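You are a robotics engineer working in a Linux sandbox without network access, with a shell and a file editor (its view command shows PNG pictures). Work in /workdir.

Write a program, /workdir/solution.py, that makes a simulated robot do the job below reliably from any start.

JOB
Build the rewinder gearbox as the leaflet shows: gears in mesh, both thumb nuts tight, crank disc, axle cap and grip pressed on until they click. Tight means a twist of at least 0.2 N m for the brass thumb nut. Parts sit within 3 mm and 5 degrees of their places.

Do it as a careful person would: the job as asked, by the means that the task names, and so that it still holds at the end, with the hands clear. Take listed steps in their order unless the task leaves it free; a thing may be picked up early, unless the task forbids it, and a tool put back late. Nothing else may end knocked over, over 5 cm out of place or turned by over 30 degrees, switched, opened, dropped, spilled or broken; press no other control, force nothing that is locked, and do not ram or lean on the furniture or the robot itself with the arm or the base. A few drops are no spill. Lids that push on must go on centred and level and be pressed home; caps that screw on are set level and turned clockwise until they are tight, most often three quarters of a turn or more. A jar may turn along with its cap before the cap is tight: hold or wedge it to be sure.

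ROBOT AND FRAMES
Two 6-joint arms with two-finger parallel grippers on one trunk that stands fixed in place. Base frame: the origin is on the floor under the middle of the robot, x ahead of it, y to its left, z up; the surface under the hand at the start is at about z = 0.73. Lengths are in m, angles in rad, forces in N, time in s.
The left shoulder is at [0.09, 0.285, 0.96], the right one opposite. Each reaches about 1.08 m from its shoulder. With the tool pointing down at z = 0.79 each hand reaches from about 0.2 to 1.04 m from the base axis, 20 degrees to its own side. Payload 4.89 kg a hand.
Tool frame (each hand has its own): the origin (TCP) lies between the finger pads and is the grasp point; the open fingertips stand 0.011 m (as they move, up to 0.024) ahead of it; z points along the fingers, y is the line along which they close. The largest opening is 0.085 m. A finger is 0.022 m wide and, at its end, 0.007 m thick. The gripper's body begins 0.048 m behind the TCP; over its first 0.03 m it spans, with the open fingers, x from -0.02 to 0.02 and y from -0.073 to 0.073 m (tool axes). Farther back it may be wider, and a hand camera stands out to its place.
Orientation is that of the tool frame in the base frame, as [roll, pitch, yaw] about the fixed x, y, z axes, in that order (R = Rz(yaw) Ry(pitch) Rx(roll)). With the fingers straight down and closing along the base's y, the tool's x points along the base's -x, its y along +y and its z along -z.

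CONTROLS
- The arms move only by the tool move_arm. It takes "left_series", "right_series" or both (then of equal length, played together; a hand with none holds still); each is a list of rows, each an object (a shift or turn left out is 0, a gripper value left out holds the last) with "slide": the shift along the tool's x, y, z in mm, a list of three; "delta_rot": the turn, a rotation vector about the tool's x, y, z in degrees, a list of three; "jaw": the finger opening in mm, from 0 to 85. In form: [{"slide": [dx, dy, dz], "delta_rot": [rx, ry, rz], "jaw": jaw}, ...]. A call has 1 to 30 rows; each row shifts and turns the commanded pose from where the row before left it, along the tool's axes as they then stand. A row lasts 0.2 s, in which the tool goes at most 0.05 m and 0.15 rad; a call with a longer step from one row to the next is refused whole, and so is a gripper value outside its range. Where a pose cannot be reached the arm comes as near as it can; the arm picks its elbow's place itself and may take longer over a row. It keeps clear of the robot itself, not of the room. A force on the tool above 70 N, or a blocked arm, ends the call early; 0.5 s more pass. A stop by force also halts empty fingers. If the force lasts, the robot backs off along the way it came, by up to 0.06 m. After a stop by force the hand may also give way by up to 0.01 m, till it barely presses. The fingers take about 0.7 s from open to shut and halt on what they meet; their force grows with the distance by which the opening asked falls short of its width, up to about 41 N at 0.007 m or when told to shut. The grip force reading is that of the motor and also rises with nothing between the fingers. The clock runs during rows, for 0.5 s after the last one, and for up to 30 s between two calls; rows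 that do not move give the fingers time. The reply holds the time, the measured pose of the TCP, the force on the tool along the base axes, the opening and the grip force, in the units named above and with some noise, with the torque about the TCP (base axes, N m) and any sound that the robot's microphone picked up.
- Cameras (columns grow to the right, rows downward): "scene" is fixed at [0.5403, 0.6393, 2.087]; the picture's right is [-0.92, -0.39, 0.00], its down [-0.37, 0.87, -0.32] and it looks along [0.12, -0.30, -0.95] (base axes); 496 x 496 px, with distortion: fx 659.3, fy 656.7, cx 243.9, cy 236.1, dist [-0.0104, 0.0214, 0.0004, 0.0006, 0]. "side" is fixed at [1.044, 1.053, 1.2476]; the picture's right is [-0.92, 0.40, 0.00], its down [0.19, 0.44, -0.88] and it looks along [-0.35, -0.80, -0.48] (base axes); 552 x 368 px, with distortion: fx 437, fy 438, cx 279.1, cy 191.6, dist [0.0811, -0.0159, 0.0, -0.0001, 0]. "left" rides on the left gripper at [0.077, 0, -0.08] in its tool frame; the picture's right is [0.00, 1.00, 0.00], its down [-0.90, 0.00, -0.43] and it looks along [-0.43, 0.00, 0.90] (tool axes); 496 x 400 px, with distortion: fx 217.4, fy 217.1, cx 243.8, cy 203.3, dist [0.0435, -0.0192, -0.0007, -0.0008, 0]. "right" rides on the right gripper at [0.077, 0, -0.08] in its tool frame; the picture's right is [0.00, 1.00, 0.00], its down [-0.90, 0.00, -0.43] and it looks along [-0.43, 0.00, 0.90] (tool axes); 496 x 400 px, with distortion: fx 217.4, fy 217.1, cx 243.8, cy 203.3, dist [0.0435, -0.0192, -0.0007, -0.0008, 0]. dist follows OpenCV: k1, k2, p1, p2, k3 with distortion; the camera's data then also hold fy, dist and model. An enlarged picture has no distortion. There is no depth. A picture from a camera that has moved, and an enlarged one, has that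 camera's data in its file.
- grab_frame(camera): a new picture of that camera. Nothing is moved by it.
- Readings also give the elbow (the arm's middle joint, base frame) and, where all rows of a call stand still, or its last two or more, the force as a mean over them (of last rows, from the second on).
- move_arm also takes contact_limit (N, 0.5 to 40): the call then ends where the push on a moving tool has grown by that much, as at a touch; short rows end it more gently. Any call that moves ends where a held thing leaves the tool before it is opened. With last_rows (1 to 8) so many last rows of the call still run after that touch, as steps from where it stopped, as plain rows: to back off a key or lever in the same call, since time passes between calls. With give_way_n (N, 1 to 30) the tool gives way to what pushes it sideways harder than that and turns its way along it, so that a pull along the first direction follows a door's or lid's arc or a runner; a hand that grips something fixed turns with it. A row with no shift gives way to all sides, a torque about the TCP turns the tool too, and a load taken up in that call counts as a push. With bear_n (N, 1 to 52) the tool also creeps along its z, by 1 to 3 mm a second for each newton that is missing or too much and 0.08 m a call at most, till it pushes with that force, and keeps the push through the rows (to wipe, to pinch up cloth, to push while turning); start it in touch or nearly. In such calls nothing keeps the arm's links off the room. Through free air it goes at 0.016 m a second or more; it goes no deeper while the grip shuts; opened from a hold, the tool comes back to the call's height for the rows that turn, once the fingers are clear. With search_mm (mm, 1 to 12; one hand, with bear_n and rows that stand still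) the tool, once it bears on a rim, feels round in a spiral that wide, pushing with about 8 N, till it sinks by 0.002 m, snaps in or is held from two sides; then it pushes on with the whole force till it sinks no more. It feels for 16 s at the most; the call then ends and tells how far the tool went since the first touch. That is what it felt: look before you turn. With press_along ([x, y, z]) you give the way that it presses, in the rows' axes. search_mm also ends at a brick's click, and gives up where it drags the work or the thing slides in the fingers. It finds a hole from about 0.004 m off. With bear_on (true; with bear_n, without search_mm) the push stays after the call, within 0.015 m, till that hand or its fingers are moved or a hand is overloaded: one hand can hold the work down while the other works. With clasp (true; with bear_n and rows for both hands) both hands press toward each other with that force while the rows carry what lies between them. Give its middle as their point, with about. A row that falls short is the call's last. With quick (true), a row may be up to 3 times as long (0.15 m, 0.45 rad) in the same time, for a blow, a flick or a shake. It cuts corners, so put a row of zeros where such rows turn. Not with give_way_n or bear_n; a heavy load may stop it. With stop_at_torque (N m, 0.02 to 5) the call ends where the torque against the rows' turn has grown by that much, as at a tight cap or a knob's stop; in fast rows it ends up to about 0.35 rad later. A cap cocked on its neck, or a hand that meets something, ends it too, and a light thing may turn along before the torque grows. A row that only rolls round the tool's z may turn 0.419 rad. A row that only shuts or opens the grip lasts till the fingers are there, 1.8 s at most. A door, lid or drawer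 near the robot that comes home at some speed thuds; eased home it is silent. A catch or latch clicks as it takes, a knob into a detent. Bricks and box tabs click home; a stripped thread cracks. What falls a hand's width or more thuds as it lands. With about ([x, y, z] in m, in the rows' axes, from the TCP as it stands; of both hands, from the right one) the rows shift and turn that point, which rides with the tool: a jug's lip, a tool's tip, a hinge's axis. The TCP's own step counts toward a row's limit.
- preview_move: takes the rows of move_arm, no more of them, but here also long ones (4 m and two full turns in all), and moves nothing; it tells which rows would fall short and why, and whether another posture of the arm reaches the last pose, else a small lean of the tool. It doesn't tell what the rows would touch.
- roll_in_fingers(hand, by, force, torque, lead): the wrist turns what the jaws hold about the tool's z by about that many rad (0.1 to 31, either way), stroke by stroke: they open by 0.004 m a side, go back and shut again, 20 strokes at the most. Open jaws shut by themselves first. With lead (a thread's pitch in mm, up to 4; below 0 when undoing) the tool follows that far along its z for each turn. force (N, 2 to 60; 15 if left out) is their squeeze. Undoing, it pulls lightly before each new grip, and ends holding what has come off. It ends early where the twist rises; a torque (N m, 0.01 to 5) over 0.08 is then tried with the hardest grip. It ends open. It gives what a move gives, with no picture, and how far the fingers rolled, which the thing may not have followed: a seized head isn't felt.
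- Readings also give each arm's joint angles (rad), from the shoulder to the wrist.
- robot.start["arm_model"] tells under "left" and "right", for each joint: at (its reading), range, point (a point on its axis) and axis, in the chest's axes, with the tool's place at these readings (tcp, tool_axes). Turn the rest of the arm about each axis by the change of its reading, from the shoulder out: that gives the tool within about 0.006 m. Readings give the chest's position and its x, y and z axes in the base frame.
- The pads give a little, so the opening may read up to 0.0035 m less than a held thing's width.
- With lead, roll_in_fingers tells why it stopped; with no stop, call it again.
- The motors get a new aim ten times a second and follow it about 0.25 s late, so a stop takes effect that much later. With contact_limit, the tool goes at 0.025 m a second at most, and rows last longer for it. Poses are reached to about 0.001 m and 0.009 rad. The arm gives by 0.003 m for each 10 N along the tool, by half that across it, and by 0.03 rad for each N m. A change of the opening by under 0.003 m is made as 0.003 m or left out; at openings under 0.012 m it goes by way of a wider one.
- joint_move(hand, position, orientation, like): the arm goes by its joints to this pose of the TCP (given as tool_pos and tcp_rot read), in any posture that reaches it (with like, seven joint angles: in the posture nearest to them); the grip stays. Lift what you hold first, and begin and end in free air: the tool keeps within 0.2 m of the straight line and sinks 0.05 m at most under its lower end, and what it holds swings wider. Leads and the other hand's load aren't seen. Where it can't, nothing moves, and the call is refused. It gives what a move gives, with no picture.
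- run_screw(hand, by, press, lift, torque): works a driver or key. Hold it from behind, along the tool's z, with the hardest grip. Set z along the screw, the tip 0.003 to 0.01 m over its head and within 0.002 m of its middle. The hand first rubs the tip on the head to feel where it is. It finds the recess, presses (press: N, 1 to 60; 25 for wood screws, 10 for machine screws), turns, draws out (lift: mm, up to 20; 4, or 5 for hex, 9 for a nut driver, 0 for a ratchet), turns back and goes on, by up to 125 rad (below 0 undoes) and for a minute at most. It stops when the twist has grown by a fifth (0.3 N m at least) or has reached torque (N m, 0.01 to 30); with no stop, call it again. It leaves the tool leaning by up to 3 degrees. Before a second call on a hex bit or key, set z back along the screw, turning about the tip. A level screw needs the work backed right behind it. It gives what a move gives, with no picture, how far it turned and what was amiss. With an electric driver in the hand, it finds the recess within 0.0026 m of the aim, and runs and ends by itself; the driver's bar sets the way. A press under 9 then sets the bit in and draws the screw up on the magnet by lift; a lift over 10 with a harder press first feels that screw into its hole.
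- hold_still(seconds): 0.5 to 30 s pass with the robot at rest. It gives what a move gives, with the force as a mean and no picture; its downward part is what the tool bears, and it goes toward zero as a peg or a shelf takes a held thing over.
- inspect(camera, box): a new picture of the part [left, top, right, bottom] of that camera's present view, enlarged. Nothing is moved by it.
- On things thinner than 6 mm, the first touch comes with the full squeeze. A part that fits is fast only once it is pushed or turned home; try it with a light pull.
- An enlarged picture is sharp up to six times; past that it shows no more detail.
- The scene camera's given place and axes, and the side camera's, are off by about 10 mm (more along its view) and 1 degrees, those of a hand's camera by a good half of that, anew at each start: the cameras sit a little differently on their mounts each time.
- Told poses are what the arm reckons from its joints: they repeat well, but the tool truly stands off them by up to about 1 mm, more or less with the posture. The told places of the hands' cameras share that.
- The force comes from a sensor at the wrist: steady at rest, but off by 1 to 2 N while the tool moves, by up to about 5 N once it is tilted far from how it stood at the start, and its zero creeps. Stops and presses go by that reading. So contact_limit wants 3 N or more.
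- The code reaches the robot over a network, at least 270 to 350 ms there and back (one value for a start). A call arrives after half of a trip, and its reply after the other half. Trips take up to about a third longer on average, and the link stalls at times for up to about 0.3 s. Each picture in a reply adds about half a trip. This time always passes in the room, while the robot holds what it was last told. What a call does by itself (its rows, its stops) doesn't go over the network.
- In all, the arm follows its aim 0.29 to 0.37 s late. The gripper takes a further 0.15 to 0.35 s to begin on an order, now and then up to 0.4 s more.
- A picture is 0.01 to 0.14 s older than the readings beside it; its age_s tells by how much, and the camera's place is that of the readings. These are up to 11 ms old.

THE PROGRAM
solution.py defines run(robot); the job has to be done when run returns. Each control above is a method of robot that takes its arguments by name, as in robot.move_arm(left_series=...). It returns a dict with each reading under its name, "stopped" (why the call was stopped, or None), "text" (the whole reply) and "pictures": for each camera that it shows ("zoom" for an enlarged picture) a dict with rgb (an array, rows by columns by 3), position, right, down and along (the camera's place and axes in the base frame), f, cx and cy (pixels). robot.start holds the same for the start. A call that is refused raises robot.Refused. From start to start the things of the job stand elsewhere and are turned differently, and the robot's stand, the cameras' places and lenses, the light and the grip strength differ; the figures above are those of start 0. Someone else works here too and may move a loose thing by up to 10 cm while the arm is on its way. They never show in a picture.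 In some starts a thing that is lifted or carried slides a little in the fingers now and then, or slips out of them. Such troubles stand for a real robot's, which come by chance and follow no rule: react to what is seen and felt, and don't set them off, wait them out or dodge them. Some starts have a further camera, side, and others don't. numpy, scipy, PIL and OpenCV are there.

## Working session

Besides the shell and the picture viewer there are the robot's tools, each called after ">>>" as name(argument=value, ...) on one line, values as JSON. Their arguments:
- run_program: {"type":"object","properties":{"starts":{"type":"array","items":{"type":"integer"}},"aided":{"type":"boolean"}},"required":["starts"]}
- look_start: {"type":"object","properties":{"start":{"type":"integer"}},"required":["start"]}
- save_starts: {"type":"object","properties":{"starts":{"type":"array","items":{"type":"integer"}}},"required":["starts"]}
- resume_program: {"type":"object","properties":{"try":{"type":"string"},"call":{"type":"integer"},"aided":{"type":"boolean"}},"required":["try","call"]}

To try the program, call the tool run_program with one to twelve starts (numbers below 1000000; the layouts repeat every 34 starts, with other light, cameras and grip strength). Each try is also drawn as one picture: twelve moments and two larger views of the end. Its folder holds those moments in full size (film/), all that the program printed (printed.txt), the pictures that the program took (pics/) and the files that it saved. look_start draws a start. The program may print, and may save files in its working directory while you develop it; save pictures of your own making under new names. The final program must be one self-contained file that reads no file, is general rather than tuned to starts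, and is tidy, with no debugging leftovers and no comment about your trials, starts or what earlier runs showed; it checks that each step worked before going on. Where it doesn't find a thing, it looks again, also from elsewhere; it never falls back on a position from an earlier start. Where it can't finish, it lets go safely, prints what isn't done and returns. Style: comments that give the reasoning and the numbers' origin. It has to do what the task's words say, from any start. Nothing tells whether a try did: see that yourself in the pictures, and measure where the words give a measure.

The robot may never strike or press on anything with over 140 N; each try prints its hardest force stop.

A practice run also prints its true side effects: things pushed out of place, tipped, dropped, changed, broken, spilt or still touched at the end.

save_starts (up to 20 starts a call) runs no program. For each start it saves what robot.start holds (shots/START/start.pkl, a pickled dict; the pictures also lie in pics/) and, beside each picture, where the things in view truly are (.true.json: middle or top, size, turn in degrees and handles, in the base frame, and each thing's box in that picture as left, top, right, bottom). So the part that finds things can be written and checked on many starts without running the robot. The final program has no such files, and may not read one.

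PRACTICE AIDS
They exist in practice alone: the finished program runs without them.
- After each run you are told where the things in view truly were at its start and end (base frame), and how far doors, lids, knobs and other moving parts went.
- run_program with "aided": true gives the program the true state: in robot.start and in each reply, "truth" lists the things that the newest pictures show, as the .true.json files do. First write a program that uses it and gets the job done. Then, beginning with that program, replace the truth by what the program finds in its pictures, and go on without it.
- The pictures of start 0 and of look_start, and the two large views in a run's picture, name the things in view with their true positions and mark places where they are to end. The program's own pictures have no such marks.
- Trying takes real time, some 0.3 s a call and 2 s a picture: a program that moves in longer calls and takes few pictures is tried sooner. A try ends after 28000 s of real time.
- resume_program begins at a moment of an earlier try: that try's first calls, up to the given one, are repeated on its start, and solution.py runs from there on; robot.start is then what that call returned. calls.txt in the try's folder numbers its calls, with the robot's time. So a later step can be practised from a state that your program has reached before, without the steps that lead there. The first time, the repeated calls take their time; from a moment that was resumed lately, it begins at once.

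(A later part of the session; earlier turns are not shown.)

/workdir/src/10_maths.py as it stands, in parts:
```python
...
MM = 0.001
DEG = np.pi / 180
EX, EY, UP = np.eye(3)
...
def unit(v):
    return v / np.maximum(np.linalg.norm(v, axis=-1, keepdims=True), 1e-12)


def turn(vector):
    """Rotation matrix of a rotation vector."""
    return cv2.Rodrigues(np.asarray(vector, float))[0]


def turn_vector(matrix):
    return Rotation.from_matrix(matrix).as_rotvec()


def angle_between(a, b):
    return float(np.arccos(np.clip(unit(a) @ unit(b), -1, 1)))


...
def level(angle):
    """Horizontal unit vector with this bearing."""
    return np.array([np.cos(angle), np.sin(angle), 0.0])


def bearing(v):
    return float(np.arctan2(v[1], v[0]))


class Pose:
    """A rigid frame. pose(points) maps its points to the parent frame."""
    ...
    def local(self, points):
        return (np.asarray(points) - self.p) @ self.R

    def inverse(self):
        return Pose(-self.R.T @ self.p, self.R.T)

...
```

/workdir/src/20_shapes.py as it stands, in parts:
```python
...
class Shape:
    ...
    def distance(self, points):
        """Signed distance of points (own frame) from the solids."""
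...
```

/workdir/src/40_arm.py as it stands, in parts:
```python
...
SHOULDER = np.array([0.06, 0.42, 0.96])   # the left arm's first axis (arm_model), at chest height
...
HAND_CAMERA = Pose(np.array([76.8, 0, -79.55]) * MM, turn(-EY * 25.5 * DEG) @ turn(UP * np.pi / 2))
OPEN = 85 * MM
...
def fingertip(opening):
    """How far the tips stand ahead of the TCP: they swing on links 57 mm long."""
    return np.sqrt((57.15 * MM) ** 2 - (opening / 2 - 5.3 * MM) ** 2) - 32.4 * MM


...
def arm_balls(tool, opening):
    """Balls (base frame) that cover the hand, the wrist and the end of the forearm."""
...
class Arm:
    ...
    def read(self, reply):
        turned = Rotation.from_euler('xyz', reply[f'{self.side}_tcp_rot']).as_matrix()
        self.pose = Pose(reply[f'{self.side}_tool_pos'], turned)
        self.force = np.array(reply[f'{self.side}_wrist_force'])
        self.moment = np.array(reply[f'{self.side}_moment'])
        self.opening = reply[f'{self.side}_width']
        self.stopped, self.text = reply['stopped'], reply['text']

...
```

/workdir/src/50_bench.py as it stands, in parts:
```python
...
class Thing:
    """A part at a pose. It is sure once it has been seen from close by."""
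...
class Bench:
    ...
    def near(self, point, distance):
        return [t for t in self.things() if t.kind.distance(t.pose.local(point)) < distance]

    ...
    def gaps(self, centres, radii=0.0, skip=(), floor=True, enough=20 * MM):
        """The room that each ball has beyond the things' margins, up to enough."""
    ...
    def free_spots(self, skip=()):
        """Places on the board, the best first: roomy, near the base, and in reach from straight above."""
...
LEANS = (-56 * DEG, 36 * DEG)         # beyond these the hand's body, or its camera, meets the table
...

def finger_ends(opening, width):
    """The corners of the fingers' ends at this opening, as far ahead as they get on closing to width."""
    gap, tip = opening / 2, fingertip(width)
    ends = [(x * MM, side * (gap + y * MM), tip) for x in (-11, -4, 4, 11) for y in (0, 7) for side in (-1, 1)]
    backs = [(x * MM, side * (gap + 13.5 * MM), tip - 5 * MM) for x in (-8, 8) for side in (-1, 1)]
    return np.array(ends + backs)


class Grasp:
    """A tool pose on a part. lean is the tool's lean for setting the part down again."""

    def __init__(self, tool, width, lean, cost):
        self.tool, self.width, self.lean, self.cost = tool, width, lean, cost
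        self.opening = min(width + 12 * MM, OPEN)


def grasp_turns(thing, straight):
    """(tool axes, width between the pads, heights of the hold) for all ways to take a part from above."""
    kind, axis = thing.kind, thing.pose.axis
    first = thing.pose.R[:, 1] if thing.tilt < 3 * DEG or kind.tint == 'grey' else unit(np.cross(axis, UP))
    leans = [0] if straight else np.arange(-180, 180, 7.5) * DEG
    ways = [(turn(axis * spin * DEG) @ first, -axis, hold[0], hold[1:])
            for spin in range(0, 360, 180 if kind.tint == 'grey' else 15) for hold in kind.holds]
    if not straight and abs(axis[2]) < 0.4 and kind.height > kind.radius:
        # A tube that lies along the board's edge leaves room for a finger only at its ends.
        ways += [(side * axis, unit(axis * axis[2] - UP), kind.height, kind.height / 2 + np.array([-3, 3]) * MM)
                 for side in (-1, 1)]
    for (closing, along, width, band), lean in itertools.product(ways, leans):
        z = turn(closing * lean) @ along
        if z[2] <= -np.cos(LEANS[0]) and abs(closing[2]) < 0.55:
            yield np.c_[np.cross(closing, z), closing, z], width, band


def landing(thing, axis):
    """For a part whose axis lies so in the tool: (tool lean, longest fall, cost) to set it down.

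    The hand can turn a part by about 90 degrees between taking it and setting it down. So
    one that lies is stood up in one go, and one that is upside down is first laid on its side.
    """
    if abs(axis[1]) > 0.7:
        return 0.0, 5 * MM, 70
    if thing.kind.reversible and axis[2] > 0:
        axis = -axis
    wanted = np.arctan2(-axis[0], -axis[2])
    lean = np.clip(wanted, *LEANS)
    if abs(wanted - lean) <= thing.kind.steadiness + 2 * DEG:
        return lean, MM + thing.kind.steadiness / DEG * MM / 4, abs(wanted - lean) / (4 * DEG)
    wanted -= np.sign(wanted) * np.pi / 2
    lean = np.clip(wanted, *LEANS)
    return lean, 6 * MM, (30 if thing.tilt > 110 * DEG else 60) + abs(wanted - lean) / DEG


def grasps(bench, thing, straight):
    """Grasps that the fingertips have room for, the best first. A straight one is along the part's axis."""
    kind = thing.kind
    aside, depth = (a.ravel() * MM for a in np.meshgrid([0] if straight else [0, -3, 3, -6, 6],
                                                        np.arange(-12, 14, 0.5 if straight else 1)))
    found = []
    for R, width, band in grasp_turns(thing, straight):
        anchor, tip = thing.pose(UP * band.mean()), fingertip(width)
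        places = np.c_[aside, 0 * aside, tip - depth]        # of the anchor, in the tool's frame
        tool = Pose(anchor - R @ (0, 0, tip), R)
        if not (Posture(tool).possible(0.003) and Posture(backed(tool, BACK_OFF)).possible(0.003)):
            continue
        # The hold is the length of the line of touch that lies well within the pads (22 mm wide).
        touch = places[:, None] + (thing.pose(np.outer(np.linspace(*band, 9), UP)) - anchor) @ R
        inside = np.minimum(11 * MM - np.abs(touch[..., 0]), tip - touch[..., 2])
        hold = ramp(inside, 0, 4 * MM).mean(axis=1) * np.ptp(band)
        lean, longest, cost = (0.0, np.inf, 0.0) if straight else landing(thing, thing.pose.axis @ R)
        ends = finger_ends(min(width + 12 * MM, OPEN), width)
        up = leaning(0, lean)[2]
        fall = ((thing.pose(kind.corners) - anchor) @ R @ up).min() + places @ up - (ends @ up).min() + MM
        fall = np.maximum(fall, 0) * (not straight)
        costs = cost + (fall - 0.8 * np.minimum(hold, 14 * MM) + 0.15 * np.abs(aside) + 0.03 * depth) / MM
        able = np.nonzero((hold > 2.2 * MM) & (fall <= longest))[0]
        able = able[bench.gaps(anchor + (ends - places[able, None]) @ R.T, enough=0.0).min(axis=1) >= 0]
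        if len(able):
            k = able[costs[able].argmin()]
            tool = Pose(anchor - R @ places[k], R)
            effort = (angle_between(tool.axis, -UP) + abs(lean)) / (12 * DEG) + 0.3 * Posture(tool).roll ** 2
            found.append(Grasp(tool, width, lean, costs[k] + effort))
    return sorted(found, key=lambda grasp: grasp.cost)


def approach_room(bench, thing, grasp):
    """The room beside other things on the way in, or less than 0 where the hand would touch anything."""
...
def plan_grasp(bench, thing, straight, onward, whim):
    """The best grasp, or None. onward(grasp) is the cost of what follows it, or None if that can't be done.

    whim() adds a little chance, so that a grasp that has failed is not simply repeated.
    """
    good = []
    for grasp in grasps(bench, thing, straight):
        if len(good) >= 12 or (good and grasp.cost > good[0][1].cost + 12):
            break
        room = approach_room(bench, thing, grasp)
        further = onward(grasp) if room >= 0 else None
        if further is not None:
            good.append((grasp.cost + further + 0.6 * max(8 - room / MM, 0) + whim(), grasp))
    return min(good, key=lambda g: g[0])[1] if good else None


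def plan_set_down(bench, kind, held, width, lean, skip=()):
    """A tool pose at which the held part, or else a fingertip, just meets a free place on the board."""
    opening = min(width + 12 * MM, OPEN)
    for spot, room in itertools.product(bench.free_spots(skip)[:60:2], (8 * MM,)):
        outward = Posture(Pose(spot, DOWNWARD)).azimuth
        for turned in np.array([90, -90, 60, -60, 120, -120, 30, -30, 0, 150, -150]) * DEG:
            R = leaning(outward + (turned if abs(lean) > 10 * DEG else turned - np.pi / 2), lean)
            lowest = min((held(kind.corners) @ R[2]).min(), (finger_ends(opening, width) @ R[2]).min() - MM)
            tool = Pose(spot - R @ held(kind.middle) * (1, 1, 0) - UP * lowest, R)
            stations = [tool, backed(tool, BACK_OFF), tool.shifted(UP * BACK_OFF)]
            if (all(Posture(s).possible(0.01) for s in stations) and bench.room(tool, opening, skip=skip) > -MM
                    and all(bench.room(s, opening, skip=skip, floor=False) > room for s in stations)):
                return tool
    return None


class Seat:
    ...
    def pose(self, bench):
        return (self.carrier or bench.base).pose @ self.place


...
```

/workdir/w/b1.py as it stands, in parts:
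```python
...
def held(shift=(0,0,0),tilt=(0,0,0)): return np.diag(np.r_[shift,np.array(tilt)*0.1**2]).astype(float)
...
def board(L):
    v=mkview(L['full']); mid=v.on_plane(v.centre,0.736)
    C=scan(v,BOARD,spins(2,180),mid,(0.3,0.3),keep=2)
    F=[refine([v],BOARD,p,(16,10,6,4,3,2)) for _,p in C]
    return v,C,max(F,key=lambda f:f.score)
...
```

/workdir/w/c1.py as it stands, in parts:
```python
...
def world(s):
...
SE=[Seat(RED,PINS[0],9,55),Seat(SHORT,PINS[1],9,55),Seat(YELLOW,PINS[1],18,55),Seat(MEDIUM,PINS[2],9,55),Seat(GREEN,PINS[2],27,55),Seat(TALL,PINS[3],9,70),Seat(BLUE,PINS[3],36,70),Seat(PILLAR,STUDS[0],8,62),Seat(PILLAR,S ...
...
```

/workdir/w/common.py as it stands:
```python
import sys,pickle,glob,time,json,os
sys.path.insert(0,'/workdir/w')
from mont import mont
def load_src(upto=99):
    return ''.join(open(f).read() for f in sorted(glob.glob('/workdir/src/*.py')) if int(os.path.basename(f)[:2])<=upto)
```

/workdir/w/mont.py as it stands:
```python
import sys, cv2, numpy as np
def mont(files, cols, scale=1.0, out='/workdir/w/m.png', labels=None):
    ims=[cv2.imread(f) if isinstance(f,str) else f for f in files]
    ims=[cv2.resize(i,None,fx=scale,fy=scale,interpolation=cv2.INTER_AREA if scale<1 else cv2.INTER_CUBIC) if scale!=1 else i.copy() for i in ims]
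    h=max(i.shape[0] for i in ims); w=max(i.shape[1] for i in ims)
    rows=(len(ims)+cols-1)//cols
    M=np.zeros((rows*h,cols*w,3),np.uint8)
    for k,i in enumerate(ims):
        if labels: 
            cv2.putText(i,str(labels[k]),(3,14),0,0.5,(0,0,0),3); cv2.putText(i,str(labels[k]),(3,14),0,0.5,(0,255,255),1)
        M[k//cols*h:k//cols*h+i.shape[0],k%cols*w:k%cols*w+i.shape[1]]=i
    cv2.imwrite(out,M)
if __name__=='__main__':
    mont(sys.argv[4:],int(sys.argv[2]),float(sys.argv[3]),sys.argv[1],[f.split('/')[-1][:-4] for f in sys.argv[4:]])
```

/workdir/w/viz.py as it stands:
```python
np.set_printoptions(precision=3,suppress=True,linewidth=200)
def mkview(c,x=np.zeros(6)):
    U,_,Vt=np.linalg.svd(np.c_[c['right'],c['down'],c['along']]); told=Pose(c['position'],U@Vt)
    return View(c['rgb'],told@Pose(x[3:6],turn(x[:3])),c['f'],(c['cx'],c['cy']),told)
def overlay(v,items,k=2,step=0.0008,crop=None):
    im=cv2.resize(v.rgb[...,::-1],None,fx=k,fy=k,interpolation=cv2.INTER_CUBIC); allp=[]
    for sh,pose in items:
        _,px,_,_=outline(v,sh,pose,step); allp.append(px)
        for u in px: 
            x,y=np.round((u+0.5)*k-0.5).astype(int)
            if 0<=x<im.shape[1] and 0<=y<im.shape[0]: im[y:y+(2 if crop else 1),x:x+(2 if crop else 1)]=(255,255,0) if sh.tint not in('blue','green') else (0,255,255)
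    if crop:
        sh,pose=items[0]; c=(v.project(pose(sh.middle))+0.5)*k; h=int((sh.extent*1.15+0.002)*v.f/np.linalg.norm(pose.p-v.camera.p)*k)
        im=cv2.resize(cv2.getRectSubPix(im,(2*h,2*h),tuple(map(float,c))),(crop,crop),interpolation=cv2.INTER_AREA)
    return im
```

```bash
cd /workdir && python3 - <<'E'
p='src/50_bench.py'; s=open(p).read()
s=s.replace('''    for spot, room in itertools.product(bench.free_spots(skip)[:60:2], (8 * MM,)):
''','''    for spot in bench.free_spots(skip)[:60:2]:
''').replace("floor=False) > room for","floor=False) > 8 * MM for")
s=s.replace('''            lowest = min((held(kind''','''            if not kind.reversible and R @ held.axis @ level(outward) > 0.7:
                continue        # it would lie with its top away from the robot, where the hand can't get at it
            lowest = min((held(kind''')
s=s.replace("level(outward) > 0.7:","level(outward) > 0.55:")
open(p,'w').write(s)
E
(timeout 550 python3 w/c1.py $(seq 0 16) > w/o1.txt 2>&1 &) ; timeout 550 python3 w/c1.py $(seq 17 33) > w/o2.txt 2>&1; sleep 5; cat w/o1.txt w/o2.txt
```

```text
{'bridge': 59, 'red gear': 23, 'yellow gear': 30, 'green gear': 40, 'blue gear': 30, 'crank disc': 30, 'thumb nut': 13, 'pillar': 0, 'grip': 0, 'axle cap': 15, 'tall spacer': 0, 'medium spacer': 8, 'short spacer': 27}
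0 5s short^8 medium^16 green(7/7>0) tall^16 blue(16/0>0) grip(37/-52>0)
1 24s red(14/14>0)(0/0>0)(0/0>0)(0/0>0)LOOP short(0/0>0)(0/0>0)(0/0>0)(0/0>0)LOOP yellow(37/36>1)(0/0>0)(0/0>0)(0/0>0)LOOP greenFAIL pillar(14/14>0)(0/0>0)(0/0>0)(0/0>0)LOOP pillar(22/22>0) bridge(0/0>0)FAIL nut(0/0>0)(0/0>0)(0/0>0)(0/0>0)LOOP grip(0/0>90)(37/-52>0)
2 6s red(14/14>0) yellow(7/7>0) pillar(14/0>90)(37/-52>180) grip(0/0>90)(37/-52>0)
3 6s red(36/36>16) green(14/14>0) blue(19/0>0) cap(22/-56>11) grip(0/0>90)(37/-52>0)
4 5s red(14/14>0) medium(0/0>90)(52/36>178)^16 green(7/7>0) cap(0/0>0) gripFAIL
5 6s red(29/29>0) medium(29/-56>3)^16 green(7/7>0) nut(7/-15>0) grip(52/0>90)(0/0>90)(37/-52>0)
6 3s grip(52/36>1)
7 4s red(15/29>0) grip(37/-52>0)
8 4s shortFAIL green(7/7>0) grip(0/0>90)(37/-52>0)
9 13s red(14/14>0) yellow(22/22>0) green(5/29>0) blue(14/0>0) pillar(0/0>0)(0/0>0)(0/0>0)(0/0>0)LOOP nut(0/0>0)(0/0>0)(0/0>0)(0/0>0)LOOP grip(0/0>90)(37/-52>0)
10 7s red(14/15>0) green(14/14>0) blue(14/0>0) disc(14/0>0) grip(0/0>90)(37/-52>0)
11 5s red(15/29>0) medium(0/0>90)(29/-56>176)^16 green(7/7>0) grip(0/0>90)(37/-52>0)
12 4s red(29/29>0) green(14/15>0) grip(37/-52>0)
13 4s red(22/22>0) green(7/7>0) grip(37/-52>0)
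{'bridge': 59, 'red gear': 23, 'yellow gear': 30, 'green gear': 40, 'blue gear': 30, 'crank disc': 30, 'thumb nut': 13, 'pillar': 0, 'grip': 0, 'axle cap': 15, 'tall spacer': 0, 'medium spacer': 8, 'short spacer': 27}
17 5s yellow(14/14>0) green(21/0>0) grip(52/36>1)
18 6s red(9/22>0) medium(0/0>90)(29/-56>3)^16 green(7/7>0) grip(37/-52>0)
19 7s red(22/22>0) yellow(14/14>0) medium(0/0>90)(29/-56>176)^16 green(14/15>0) nut(10/-45>0) grip(0/0>90)(37/-52>0)
20 13s red(14/14>0) short(0/0>0)^8 yellow(14/14>0) green(7/7>0) pillar(0/0>0)(0/0>0)(0/0>0)(0/0>0)LOOP nut(0/0>0)(0/0>0)(0/0>0)(0/0>0)LOOP grip(37/-52>0)
21 5s red(25/0>0) shortFAIL grip(0/0>90)(37/-52>0)
22 6s red(37/36>1) yellow(14/14>0) nut(39/-15>0) cap(0/0>0) grip(0/0>90)(37/-52>0)
23 6s red(32/-52>0) yellow(14/14>0) green(27/0>0) blue(7/7>0) grip(37/-52>0)
24 5s red(22/22>0) pillar(0/0>90)(52/36>178) grip(22/-22>90)(0/0>90)(37/-52>0)
25 5s red(22/22>0) yellow(14/14>0) green(7/7>0) grip(52/36>1)
26 5s red(14/15>0) medium(0/0>90)(52/36>178)^16 nut(29/0>0) grip(52/36>1)
27 5s red(15/29>0) green(9/15>0) disc(20/-7>0) capFAIL grip(52/36>1)
28 4s green(16/36>8) nutFAIL grip(37/-52>0)
29 5s red(22/22>0) yellow(7/7>0) grip(37/-52>0)
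30 4s red(14/14>0) gripFAIL
31 5s red(29/29>0) yellow(14/15>0) greenFAIL pillar(7/7>0) gripFAIL
32 4s red(14/14>0) green(8/22>0) grip(52/36>1)
33 6s red(11/29>0) green(14/14>0) tall(0/0>90)(52/36>1)^16 nut(8/-15>0) grip(0/0>90)(37/-52>0)
```

```bash
cd /workdir && cat > w/c2.py <<'E'
from c1 import *
for a in sys.argv[1:]:
  s,i=map(int,a.split(':')); b=world(s); th=b.loose[i-1]
  for t,se in list(zip(b.loose,SE))[:i-1]: b.mounted.append(Thing(t.kind,se.pose(b)))
  b.loose=b.loose[i-1:]
  print(s,th.kind.name,np.round(th.middle,3),th.tilt/DEG,np.round(b.board.pose.local(th.middle),3),'out %.3f'%np.linalg.norm((th.middle-SHOULDER)[:2]),'axis',np.round(b.board.pose.R.T@th.pose.axis,2),[(t.kind.name,round(float(t.kind.distance(t.pose.local(th.middle)))*1e3)) for t in b.near(th.middle,0.04) if t is not th])
  G=grasps(b,th,False); print('  ',len(G),'grasps')
  for g in G[:3]:
    t0=time.time(); r=approach_room(b,th,g); sd=plan_set_down(b,th.kind,g.tool.inverse()@th.pose,g.width,g.lean,[th]) if r>=0 else None
    c,ra=arm_balls(g.tool,g.opening); gp=b.gaps(c,ra); j=gp.argmin()
    print('   %.1f tilt %.0f lean %.0f w %.0f room %.1f'%(g.cost,angle_between(g.tool.axis,-UP)/DEG,g.lean/DEG,g.width*1e3,r*1e3),sd is not None,'%.1f'%(gp[j]*1e3),np.round(g.tool.local(c[j])*1e3),'%.1fs'%(time.time()-t0))
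E
python3 w/c2.py 1:5 31:5 4:15 30:15 31:15 8:2 21:2 27:14 28:11 28:12; tail -3 w/o1.txt
```

```text
1 green gear [1.102 0.324 0.75 ] 0.0 [-0.314 -0.013  0.02 ] out 1.046 axis [0. 0. 1.] [('board', 8)]
   0 grasps
31 green gear [1.076 0.59  0.738] 0.0 [-0.382 -0.019  0.008] out 1.030 axis [0. 0. 1.] [('board', 32)]
   0 grasps
4 grip [0.467 0.078 0.736] 90.0 [ 0.36  -0.038  0.006] out 0.532 axis [-0.24  0.97  0.  ] [('board', 10)]
   0 grasps
30 grip [0.492 0.126 0.736] 90.0 [ 0.358 -0.004  0.006] out 0.523 axis [-0.16  0.99  0.  ] [('board', 8)]
   0 grasps
31 grip [ 0.619 -0.004  0.736] 90.0 [0.361 0.078 0.006] out 0.702 axis [-0.67 -0.74  0.  ] [('board', 11)]
   2 grasps
   66.2 tilt 53 lean -53 w 13 room -1000.0 False -1.0 [-2. 26. 19.] 0.0s
   83.2 tilt 53 lean 36 w 13 room -1000.0 False -16.0 [105.  16. -77.] 0.0s
8 short spacer [0.821 0.672 0.734] 0.0 [-0.261 -0.158  0.004] out 0.802 axis [0. 0. 1.] [('board', 8), ('tall spacer', 40), ('blue gear', 29)]
   4 grasps
   0.4 tilt 15 lean -15 w 14 room -1000.0 False -1.6 [-11.  13.  14.] 0.0s
   0.9 tilt 15 lean 15 w 14 room -1000.0 False -1.6 [ 11. -20.  14.] 0.0s
   2.3 tilt 23 lean -23 w 14 room -1000.0 False -2.4 [-11.  20.  17.] 0.0s
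21 short spacer [0.78  0.643 0.737] 90.0 [-0.261 -0.166  0.007] out 0.754 axis [-1.  0.  0.] [('board', 16), ('tall spacer', 15)]
   8 grasps
   71.2 tilt 38 lean 0 w 9 room -1000.0 False -7.3 [11. 18.  4.] 0.0s
   71.2 tilt 30 lean 0 w 9 room -1000.0 False -7.4 [11. 18.  7.] 0.0s
   71.4 tilt 38 lean 0 w 9 room -1000.0 False -7.3 [-11. -18.   4.] 0.0s
27 axle cap [0.505 0.013 0.736] 180.0 [0.379 0.085 0.007] out 0.603 axis [-0. -0. -1.] [('board', 29)]
   0 grasps
28 thumb nut [0.611 0.304 0.748] 0.0 [ 0.098 -0.046  0.018] out 0.563 axis [0. 0. 1.] [('board', 6), ('base', 31), ('bridge rests', 37)]
   294 grasps
   -6.2 tilt 0 lean -0 w 24 room 3.3 True 2.0 [-11. -26.  23.] 0.0s
   -6.2 tilt 0 lean -0 w 24 room 4.9 True 2.0 [-11. -26.  23.] 0.0s
   -6.1 tilt 0 lean -0 w 24 room 10.6 True 2.0 [-11. -26.  23.] 0.0s
28 thumb nut [0.473 0.05  0.736] 180.0 [0.376 0.036 0.006] out 0.554 axis [-0. -0. -1.] [('board', 26)]
   0 grasps
14 5s green(7/7>0) blue(21/0>0) grip(0/0>90)(37/-52>0)
15 4s green(23/36>8) grip(0/0>90)(37/-52>0)
16 5s red(22/22>0) green(14/0>0) bridge(14/-14>0) grip(37/-52>0)
```

```bash
cd /workdir && python3 - <<'E'
p='src/50_bench.py'; s=open(p).read()
a=s.index('class Grasp'); b=s.index('def landing')
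s=s[:a]+'''class Grasp:
    """A tool pose on a part. lean is the tool's lean for setting the part down again."""

    def __init__(self, tool, width, opening, lean, cost):
        self.tool, self.width, self.opening, self.lean, self.cost = tool, width, opening, lean, cost


def grasp_turns(bench, thing, straight):
    """(tool axes, width between the pads, heights of the hold) for all ways to take a part from above."""
    kind, axis = thing.kind, thing.pose.axis
    if kind.tint == 'grey':
        first = thing.pose.R[:, 1]
    else:
        first = unit(np.cross(axis, bench.board.pose.R[:, 0] if abs(axis[2]) > 0.99 else UP))
    ways = [(turn(axis * spin * DEG) @ first, -axis, hold[0], hold[1:])
            for spin in range(0, 360, 180 if kind.tint == 'grey' else 15) for hold in kind.holds]
    if not straight and abs(axis[2]) < 0.4 and kind.height > kind.radius:
        # A tube that lies along the board's edge leaves room for a finger only at its ends.
        ways += [(side * level(bearing(axis) + skew), -UP,
                  kind.height * np.cos(skew) + 2 * kind.radius * abs(np.sin(skew)),
                  kind.height / 2 + np.array([-3, 3]) * MM * np.cos(3 * skew))
                 for side in (-1, 1) for skew in np.arange(-18, 19, 6) * DEG]
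    leans = [0] if straight else np.arange(-180, 180, 7.5) * DEG
    for (closing, along, width, band), lean in itertools.product(ways, leans):
        z = along * np.cos(lean) + np.cross(closing, along) * np.sin(lean)
        if z[2] <= -np.cos(LEANS[0]) and abs(closing[2]) < 0.55:
            yield np.c_[np.cross(closing, z), closing, z], width, band


'''+s[b:]
s=s.replace('def grasps(bench, thing, straight):','def grasps(bench, thing, straight, play):')
s=s.replace('''    """Grasps that the fingertips have room for, the best first. A straight one is along the part's axis."""''','''    """Grasps that the fingertips have room for when they stand play wider than the part, the best first.

    A straight grasp is along the part's axis.
    """''')
s=s.replace("[0] if straight else [0, -3, 3, -6, 6],","[0] if straight else np.arange(-9, 10, 1.5),")
s=s.replace("grasp_turns(thing, straight):\n        anchor","grasp_turns(bench, thing, straight):\n        anchor")
s=s.replace("ends = finger_ends(min(width + 12 * MM, OPEN), width)\n        up","opening = min(width + play, OPEN)\n        ends = finger_ends(opening, width)\n        up")
s=s.replace("Grasp(tool, width, lean,","Grasp(tool, width, opening, lean,")
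s=s.replace('''    good = []
    for grasp in grasps(bench, thing, straight):
        if len(good) >= 12 or (good and grasp.cost > good[0][1].cost + 12):
            break
        room = approach_room(bench, thing, grasp)
        further = onward(grasp) if room >= 0 else None
        if further is not None:
            good.append((grasp.cost + further + 0.6 * max(8 - room / MM, 0) + whim(), grasp))
    return min(good, key=lambda g: g[0])[1] if good else None
''','''    for play in (12 * MM, 5 * MM):
        good = []
        for grasp in grasps(bench, thing, straight, play):
            if len(good) >= 12 or (good and grasp.cost > good[0][1].cost + 12):
                break
            room = approach_room(bench, thing, grasp)
            further = onward(grasp) if room >= 0 else None
            if further is not None:
                good.append((grasp.cost + further + 0.6 * max(8 - room / MM, 0) + whim(), grasp))
        if good:
            return min(good, key=lambda g: g[0])[1]
    return None
''')
s=s.replace("""def finger_ends(opening, width):
    \"\"\"The corners of the fingers' ends at this opening, as far ahead as they get on closing to width.\"\"\"
    gap, tip = opening / 2, fingertip(width)
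    ends = [(x * MM, side * (gap + y * MM), tip) for x in (-11, -4, 4, 11) for y in (0, 7) for side in (-1, 1)]
    backs = [(x * MM, side * (gap + 13.5 * MM), tip - 5 * MM) for x in (-8, 8) for side in (-1, 1)]
""","""def finger_ends(opening, width):
    \"\"\"Points on the fingers' ends at this opening, as far ahead as they get on closing to width.\"\"\"
    gap, tip = opening / 2, fingertip(width)
    ends = [(x * MM, side * (gap + y * MM), tip) for x in (-11, -4, 4, 11) for y in (0, 7) for side in (-1, 1)]
    ends += [(x * MM, side * (gap + y * MM), tip - 8 * MM) for x in (-11, 11) for y in (0, 7) for side in (-1, 1)]
    backs = [(x * MM, side * (gap + 13.5 * MM), tip - 5 * MM) for x in (-8, 8) for side in (-1, 1)]
""")
open(p,'w').write(s)
E
sed -i 's/G=grasps(b,th,False);/G=grasps(b,th,False,0.012) or grasps(b,th,False,0.005);/' w/c2.py
time python3 w/c2.py 1:5 31:5 4:15 30:15 31:15 8:2 21:2 27:14 28:12
```

```text
1 green gear [1.102 0.324 0.75 ] 0.0 [-0.314 -0.013  0.02 ] out 1.046 axis [0. 0. 1.] [('board', 8)]
   29 grasps
   5.4 tilt 38 lean 36 w 51 room 18.8 True 2.1 [ 11. -39.  18.] 0.0s
   5.5 tilt 38 lean 36 w 51 room 20.0 True 2.1 [ 11. -39.  18.] 0.0s
   5.8 tilt 38 lean 36 w 20 room 20.0 True 1.3 [ 11. -20.  24.] 0.0s
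31 green gear [1.076 0.59  0.738] 0.0 [-0.382 -0.019  0.008] out 1.030 axis [0. 0. 1.] [('board', 32)]
   36 grasps
   4.0 tilt 30 lean 30 w 20 room 20.0 True 0.7 [ 11. -20.  24.] 0.0s
   4.0 tilt 30 lean 30 w 20 room 20.0 True 0.7 [ 11. -20.  24.] 0.0s
   4.1 tilt 30 lean 30 w 51 room 20.0 True 2.4 [ 11. -39.  18.] 0.0s
4 grip [0.467 0.078 0.736] 90.0 [ 0.36  -0.038  0.006] out 0.532 axis [-0.24  0.97  0.  ] [('board', 10)]
   70 grasps
   67.0 tilt 0 lean 0 w 28 room 20.0 True 0.1 [-11. -27.  16.] 0.0s
   67.4 tilt 0 lean 0 w 28 room 20.0 True 0.1 [11. 27. 16.] 0.0s
   67.4 tilt 0 lean 0 w 29 room 20.0 True 1.4 [-11. -28.  16.] 0.0s
30 grip [0.492 0.126 0.736] 90.0 [ 0.358 -0.004  0.006] out 0.523 axis [-0.16  0.99  0.  ] [('board', 8)]
   50 grasps
   66.9 tilt 0 lean 0 w 28 room 20.0 True 0.3 [-11. -27.  16.] 0.0s
   67.5 tilt 0 lean 0 w 29 room 20.0 True 0.3 [-11.  28.  16.] 0.0s
   67.6 tilt 0 lean 0 w 28 room 20.0 True 0.3 [11. 27. 16.] 0.0s
31 grip [ 0.619 -0.004  0.736] 90.0 [0.361 0.078 0.006] out 0.702 axis [-0.67 -0.74  0.  ] [('board', 11)]
   2 grasps
   66.2 tilt 52 lean -52 w 13 room -1000.0 False -1.0 [-2. 26. 19.] 0.0s
   83.2 tilt 52 lean 36 w 13 room -1000.0 False -16.0 [105.  -8. -77.] 0.0s
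8 short spacer [0.821 0.672 0.734] 0.0 [-0.261 -0.158  0.004] out 0.802 axis [0. 0. 1.] [('board', 8), ('tall spacer', 40), ('blue gear', 29)]
   14 grasps
   -1.7 tilt 0 lean -0 w 14 room 0.6 True 0.2 [-11. -20.  17.] 0.0s
   -1.1 tilt 0 lean -0 w 14 room 0.6 True 0.2 [ 11. -20.  17.] 0.0s
   -0.9 tilt 8 lean -7 w 14 room 1.4 True 0.7 [-11. -20.  14.] 0.0s
21 short spacer [0.78  0.643 0.737] 90.0 [-0.261 -0.166  0.007] out 0.754 axis [-1.  0.  0.] [('board', 16), ('tall spacer', 15)]
   36 grasps
   70.7 tilt 30 lean 0 w 9 room -1000.0 False -5.8 [11. 18.  4.] 0.0s
   70.8 tilt 38 lean 0 w 9 room -1000.0 False -7.1 [11. 18.  1.] 0.0s
   71.0 tilt 30 lean 0 w 10 room -1000.0 False -4.6 [11. 15.  1.] 0.0s
27 axle cap [0.505 0.013 0.736] 180.0 [0.379 0.085 0.007] out 0.603 axis [-0. -0. -1.] [('board', 29)]
   297 grasps
   38.5 tilt 38 lean -52 w 13 room 17.8 True 0.5 [ 11. -20.  24.] 0.0s
   38.6 tilt 38 lean -52 w 13 room 9.0 True 0.5 [ 11. -20.  24.] 0.0s
   38.6 tilt 38 lean -52 w 13 room 20.0 True 0.5 [ 11. -20.  24.] 0.0s
28 thumb nut [0.473 0.05  0.736] 180.0 [0.376 0.036 0.006] out 0.554 axis [-0. -0. -1.] [('board', 26)]
   187 grasps
   37.2 tilt 52 lean -38 w 24 room -1000.0 False -16.4 [105. -16. -77.] 0.0s
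   37.3 tilt 52 lean -38 w 24 room -1000.0 False -16.4 [105. -16. -77.] 0.0s
   37.5 tilt 52 lean -38 w 24 room -1000.0 False -16.4 [105. -16. -77.] 0.0s
real	0m7.069s
user	0m7.208s
sys	0m0.032s
```

```bash
cd /workdir && python3 - <<'E'
p='src/50_bench.py'; s=open(p).read()
s=s.replace("* MM * np.cos(3 * skew))","* MM * np.cos(skew) ** 2)").replace("np.arange(-18, 19, 6) * DEG]","np.arange(-42, 43, 7) * DEG]")
open(p,'w').write(s)
E
(timeout 550 python3 w/c1.py 1 3 4 8 15 21 > w/o1.txt 2>&1 &) ; timeout 550 python3 w/c1.py 22 23 24 27 28 30 31 11 5 > w/o2.txt 2>&1; sleep 15; cat w/o1.txt w/o2.txt | grep -v bridge\':; head -c 1500 runs/007_start6/calls.txt; ls runs/007_start6/pics | head -5;  ls runs/007_start6/pics | wc -l
```

```text
1 52s red(14/14>0)(0/0>0)(0/0>0)(0/0>0)LOOP short(0/0>0)(0/0>0)(0/0>0)(0/0>0)LOOP yellow(37/36>1)(0/0>0)(0/0>0)(0/0>0)LOOP green(37/36>1) pillar(14/15>0)(0/0>0)(0/0>0)(0/0>0)LOOP pillar(14/14>0) bridge(0/0>0)FAIL nut(0/0>0)(0/0>0)(0/0>0)(0/0>0)LOOP grip(0/0>90)(37/-52>0)
3 12s red(36/36>16) green(14/14>0) blue(19/0>0) cap(45/36>8) grip(0/0>90)(37/-52>0)
4 15s red(14/14>0) medium(0/0>90)(52/36>178)^16 green(7/7>0) cap(0/0>0) grip(0/0>90)(0/0>90)(37/-52>0)
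8 8s short(0/0>0)^8 green(7/7>0) grip(0/0>90)(37/-52>0)
15 7s green(15/36>1) grip(0/0>90)(37/-52>0)
21 12s red(25/0>0) shortFAIL grip(0/0>90)(37/-52>0)
22 9s red(37/36>1) yellow(14/14>0) nut(39/-15>0) cap(0/0>0) grip(0/0>90)(37/-52>0)
23 10s red(32/-52>0) yellow(14/14>0) green(27/0>0) blue(7/7>0) grip(37/-52>0)
24 11s red(22/22>0) pillar(0/0>90)(52/36>178) grip(0/0>90)(37/-52>0)
27 10s red(15/30>0) green(9/15>0) disc(20/-7>0) cap(37/-52>90)(22/-56>11) grip(52/36>1)
28 9s green(12/36>1) nut(52/36>91)(22/-56>11) grip(37/-52>0)
30 11s red(14/14>0) grip(0/0>90)(0/0>90)(0/0>90)(0/0>90)LOOP
31 11s red(29/29>0) yellow(14/14>0) green(29/29>0) pillar(7/7>0) grip(0/0>90)(0/0>90)(37/-52>0)
11 12s red(15/29>0) medium(0/0>90)(29/-56>176)^16 green(7/7>0) grip(0/0>90)(37/-52>0)
5 11s red(29/29>0) medium(29/-56>3)^16 green(7/7>0) nut(7/-14>0) grip(0/0>90)(37/-52>0)
1 3.1 s move_arm
2 5.1 s move_arm
3 8.4 s move_arm
4 10.4 s move_arm
5 12.7 s move_arm
6 14.6 s move_arm
7 16.6 s move_arm
8 18.4 s move_arm
9 20.9 s move_arm
10 24.0 s move_arm
11 25.8 s move_arm
12 27.6 s move_arm
13 29.5 s move_arm
14 31.1 s move_arm
15 32.8 s move_arm
16 33.1 s inspect
17 34.5 s move_arm
18 37.2 s move_arm
19 40.0 s move_arm
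20 41.8 s move_arm
21 43.4 s move_arm
22 45.4 s move_arm
23 47.3 s move_arm
24 49.7 s move_arm
25 52.4 s move_arm
26 54.0 s move_arm
27 55.7 s move_arm
28 56.0 s inspect
29 57.4 s move_arm
30 59.3 s move_arm
31 61.3 s move_arm
32 63.8 s move_arm
33 65.7 s move_arm
34 67.5 s move_arm
35 69.3 s move_arm
36 71.5 s move_arm
37 91.8 s move_arm
38 93.3 s move_arm
39 95.2 s move_arm
40 97.0 s move_arm
41 98.8 s move_arm
42 100.8 s move_arm
43 102.5 s move_arm
44 102.9 s inspect
45 104.3 s move_arm
46 106.8 s move_arm
47 108.8 s move_arm
48 110.7 s move_arm
49 112.5 s move_arm
50 115.1 s move_arm
51 116.9 s move_arm
52 119.0 s move_arm
53 132.3 s move_arm
54 134.0 s move_arm
55 135.7 s move_arm
56 136.1 s inspect
57 137.5 s move_arm
58 140.1 s move_arm
59 142.2 s move_arm
60 144.7 s move_arm
61 146.6 s move_arm
62 149.2 s move_arm
63 151.0 s move_arm
64 152.6 s move_arm
65 161.7 s move_arm
66 163.1 s move_arm
67 165.0 s move_arm
68 166.8 s move_arm
69 168.6 s move_arm
70 171.4 s move_arm
71 172.8 s move_arm
72 173.2 s inspect
73 174.6 s move_arm
74 177.0 s move_arm
75 178.8 s move_arm
76 181.3 s move_arm
77 183.0 s move_arm
78 184.9 s move_ar000_left.json
000_left.png
000_right.json
000_right.png
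000_scene.json
36
```

```bash
cd /workdir && python3 - <<'E'
import sys; sys.path.insert(0,'w')
from common import *
exec(load_src(40)); exec(open('w/viz.py').read())
o=[]
for s in range(34):
    d=pickle.load(open(f'shots/{s}/start.pkl','rb')); c=d['pictures']['left']
    T=Pose(d['left_tool_pos'],Rotation.from_euler('xyz',d['left_tcp_rot']).as_matrix()); h=HAND_CAMERA.inverse()@T.inverse()@mkview(c).told
    sc=d['pictures']['scene']
    o.append(np.r_[h.p*1e3,turn_vector(h.R)/DEG,c['f'],c['cx'],c['cy'],c['rgb'].shape[:2],sc['rgb'].shape[:2],sc['f'],d['left_tool_pos'],d['right_tool_pos'],d['chest position']])
o=np.array(o); print(o.min(0)); print(o.max(0)); print(d.keys(), c.keys())
E
grep -n "TEXT" runs/007_start6/printed.txt | cut -c1-700 | awk 'NR<=2 || /slip|left the|leav|roll|nothing/' | head -8; grep -n "stop [A-Za-z]" runs/007_start6/printed.txt | grep -v None | sed 's/.*stop //' | cut -c1-200| sort | uniq -c
```

```text
[ -0.355  -0.705  -0.613  -0.126  -0.124  -0.161 217.4   243.8   203.3   400.    496.    496.    496.    461.3     0.401   0.28    0.98    0.47   -0.185   0.989  -0.     -0.      0.96 ]
[  0.298   0.382   0.23    0.109   0.112   0.163 217.4   243.8   203.3   400.    496.    496.    496.    683.4     0.64    0.601   1.088   0.646   0.061   1.082   0.      0.      0.96 ]
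dict_keys(['stopped', 'text', 'clock', 'left_tool_pos', 'left_tcp_rot', 'left_wrist_force', 'left_moment', 'left_width', 'left_grasp_force', 'left_joint angles', 'left_elbow', 'right_tool_pos', 'right_tcp_rot', 'right_wrist_force', 'right_moment', 'right_width', 'right_grasp_force', 'right_joint angles', 'right_elbow', 'chest position', 'chest axes', 'pictures', 'arm_model']) dict_keys(['position', 'right', 'down', 'along', 'f', 'cx', 'cy', 'fy', 'dist', 'model', 'age_s', 'rgb'])
2:   TEXT ["left joints allow a turn about the tool's z of: [3.665, -2.443]"]
6:   TEXT ["left joints allow a turn about the tool's z of: [3.665, -2.269]", "stopped in row 10 (left hand): the force on the tool changed by as much as was asked; the commanded pose now lies on the row's line, as far along as the tool got"]
142:   TEXT ['fingers rolled: 18.85', 'strokes: 7']
144:   TEXT ['fingers rolled: 15.708', 'strokes: 6']
146:   TEXT ['fingers rolled: 15.708', 'strokes: 6']
153:   TEXT ['stops so far: 1, the hardest at 70 N', 'fingers rolled: 0.0', 'strokes: 0', 'stopped: the jaws are shut, and hold nothing']
      1 stopped in row 10 (left hand): the force on the tool changed by as much as was asked; the commanded pose now lies on the row's line, as far along as the tool got
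      4 stopped in row 2 (left hand): it sank and bears again, or is held from two sides; the commanded pose is now the measured one
      1 stopped in row 2 (left hand): the force on the tool changed by as much as was asked; the commanded pose now lies on the row's line, as far along as the tool got
      4 stopped in row 3 (left hand): the force on the tool changed by as much as was asked; the commanded pose now lies on the row's line, as far along as the tool got
      1 stopped in row 4 (left hand): the force on the tool changed by as much as was asked; the commanded pose now lies on the row's line, as far along as the tool got
      1 stopped in row 5 (left hand): the force on the tool changed by as much as was asked; the commanded pose now lies on the row's line, as far along as the tool got
      3 stopped in row 6 (left hand): the force on the tool changed by as much as was asked; the commanded pose now lies on the row's line, as far along as the tool got
      1 stopped in row 7 (left hand): the force on the tool changed by as much as was asked; the commanded pose now lies on the row's line, as far along as the tool got
      1 the jaws are shut, and hold nothing
```

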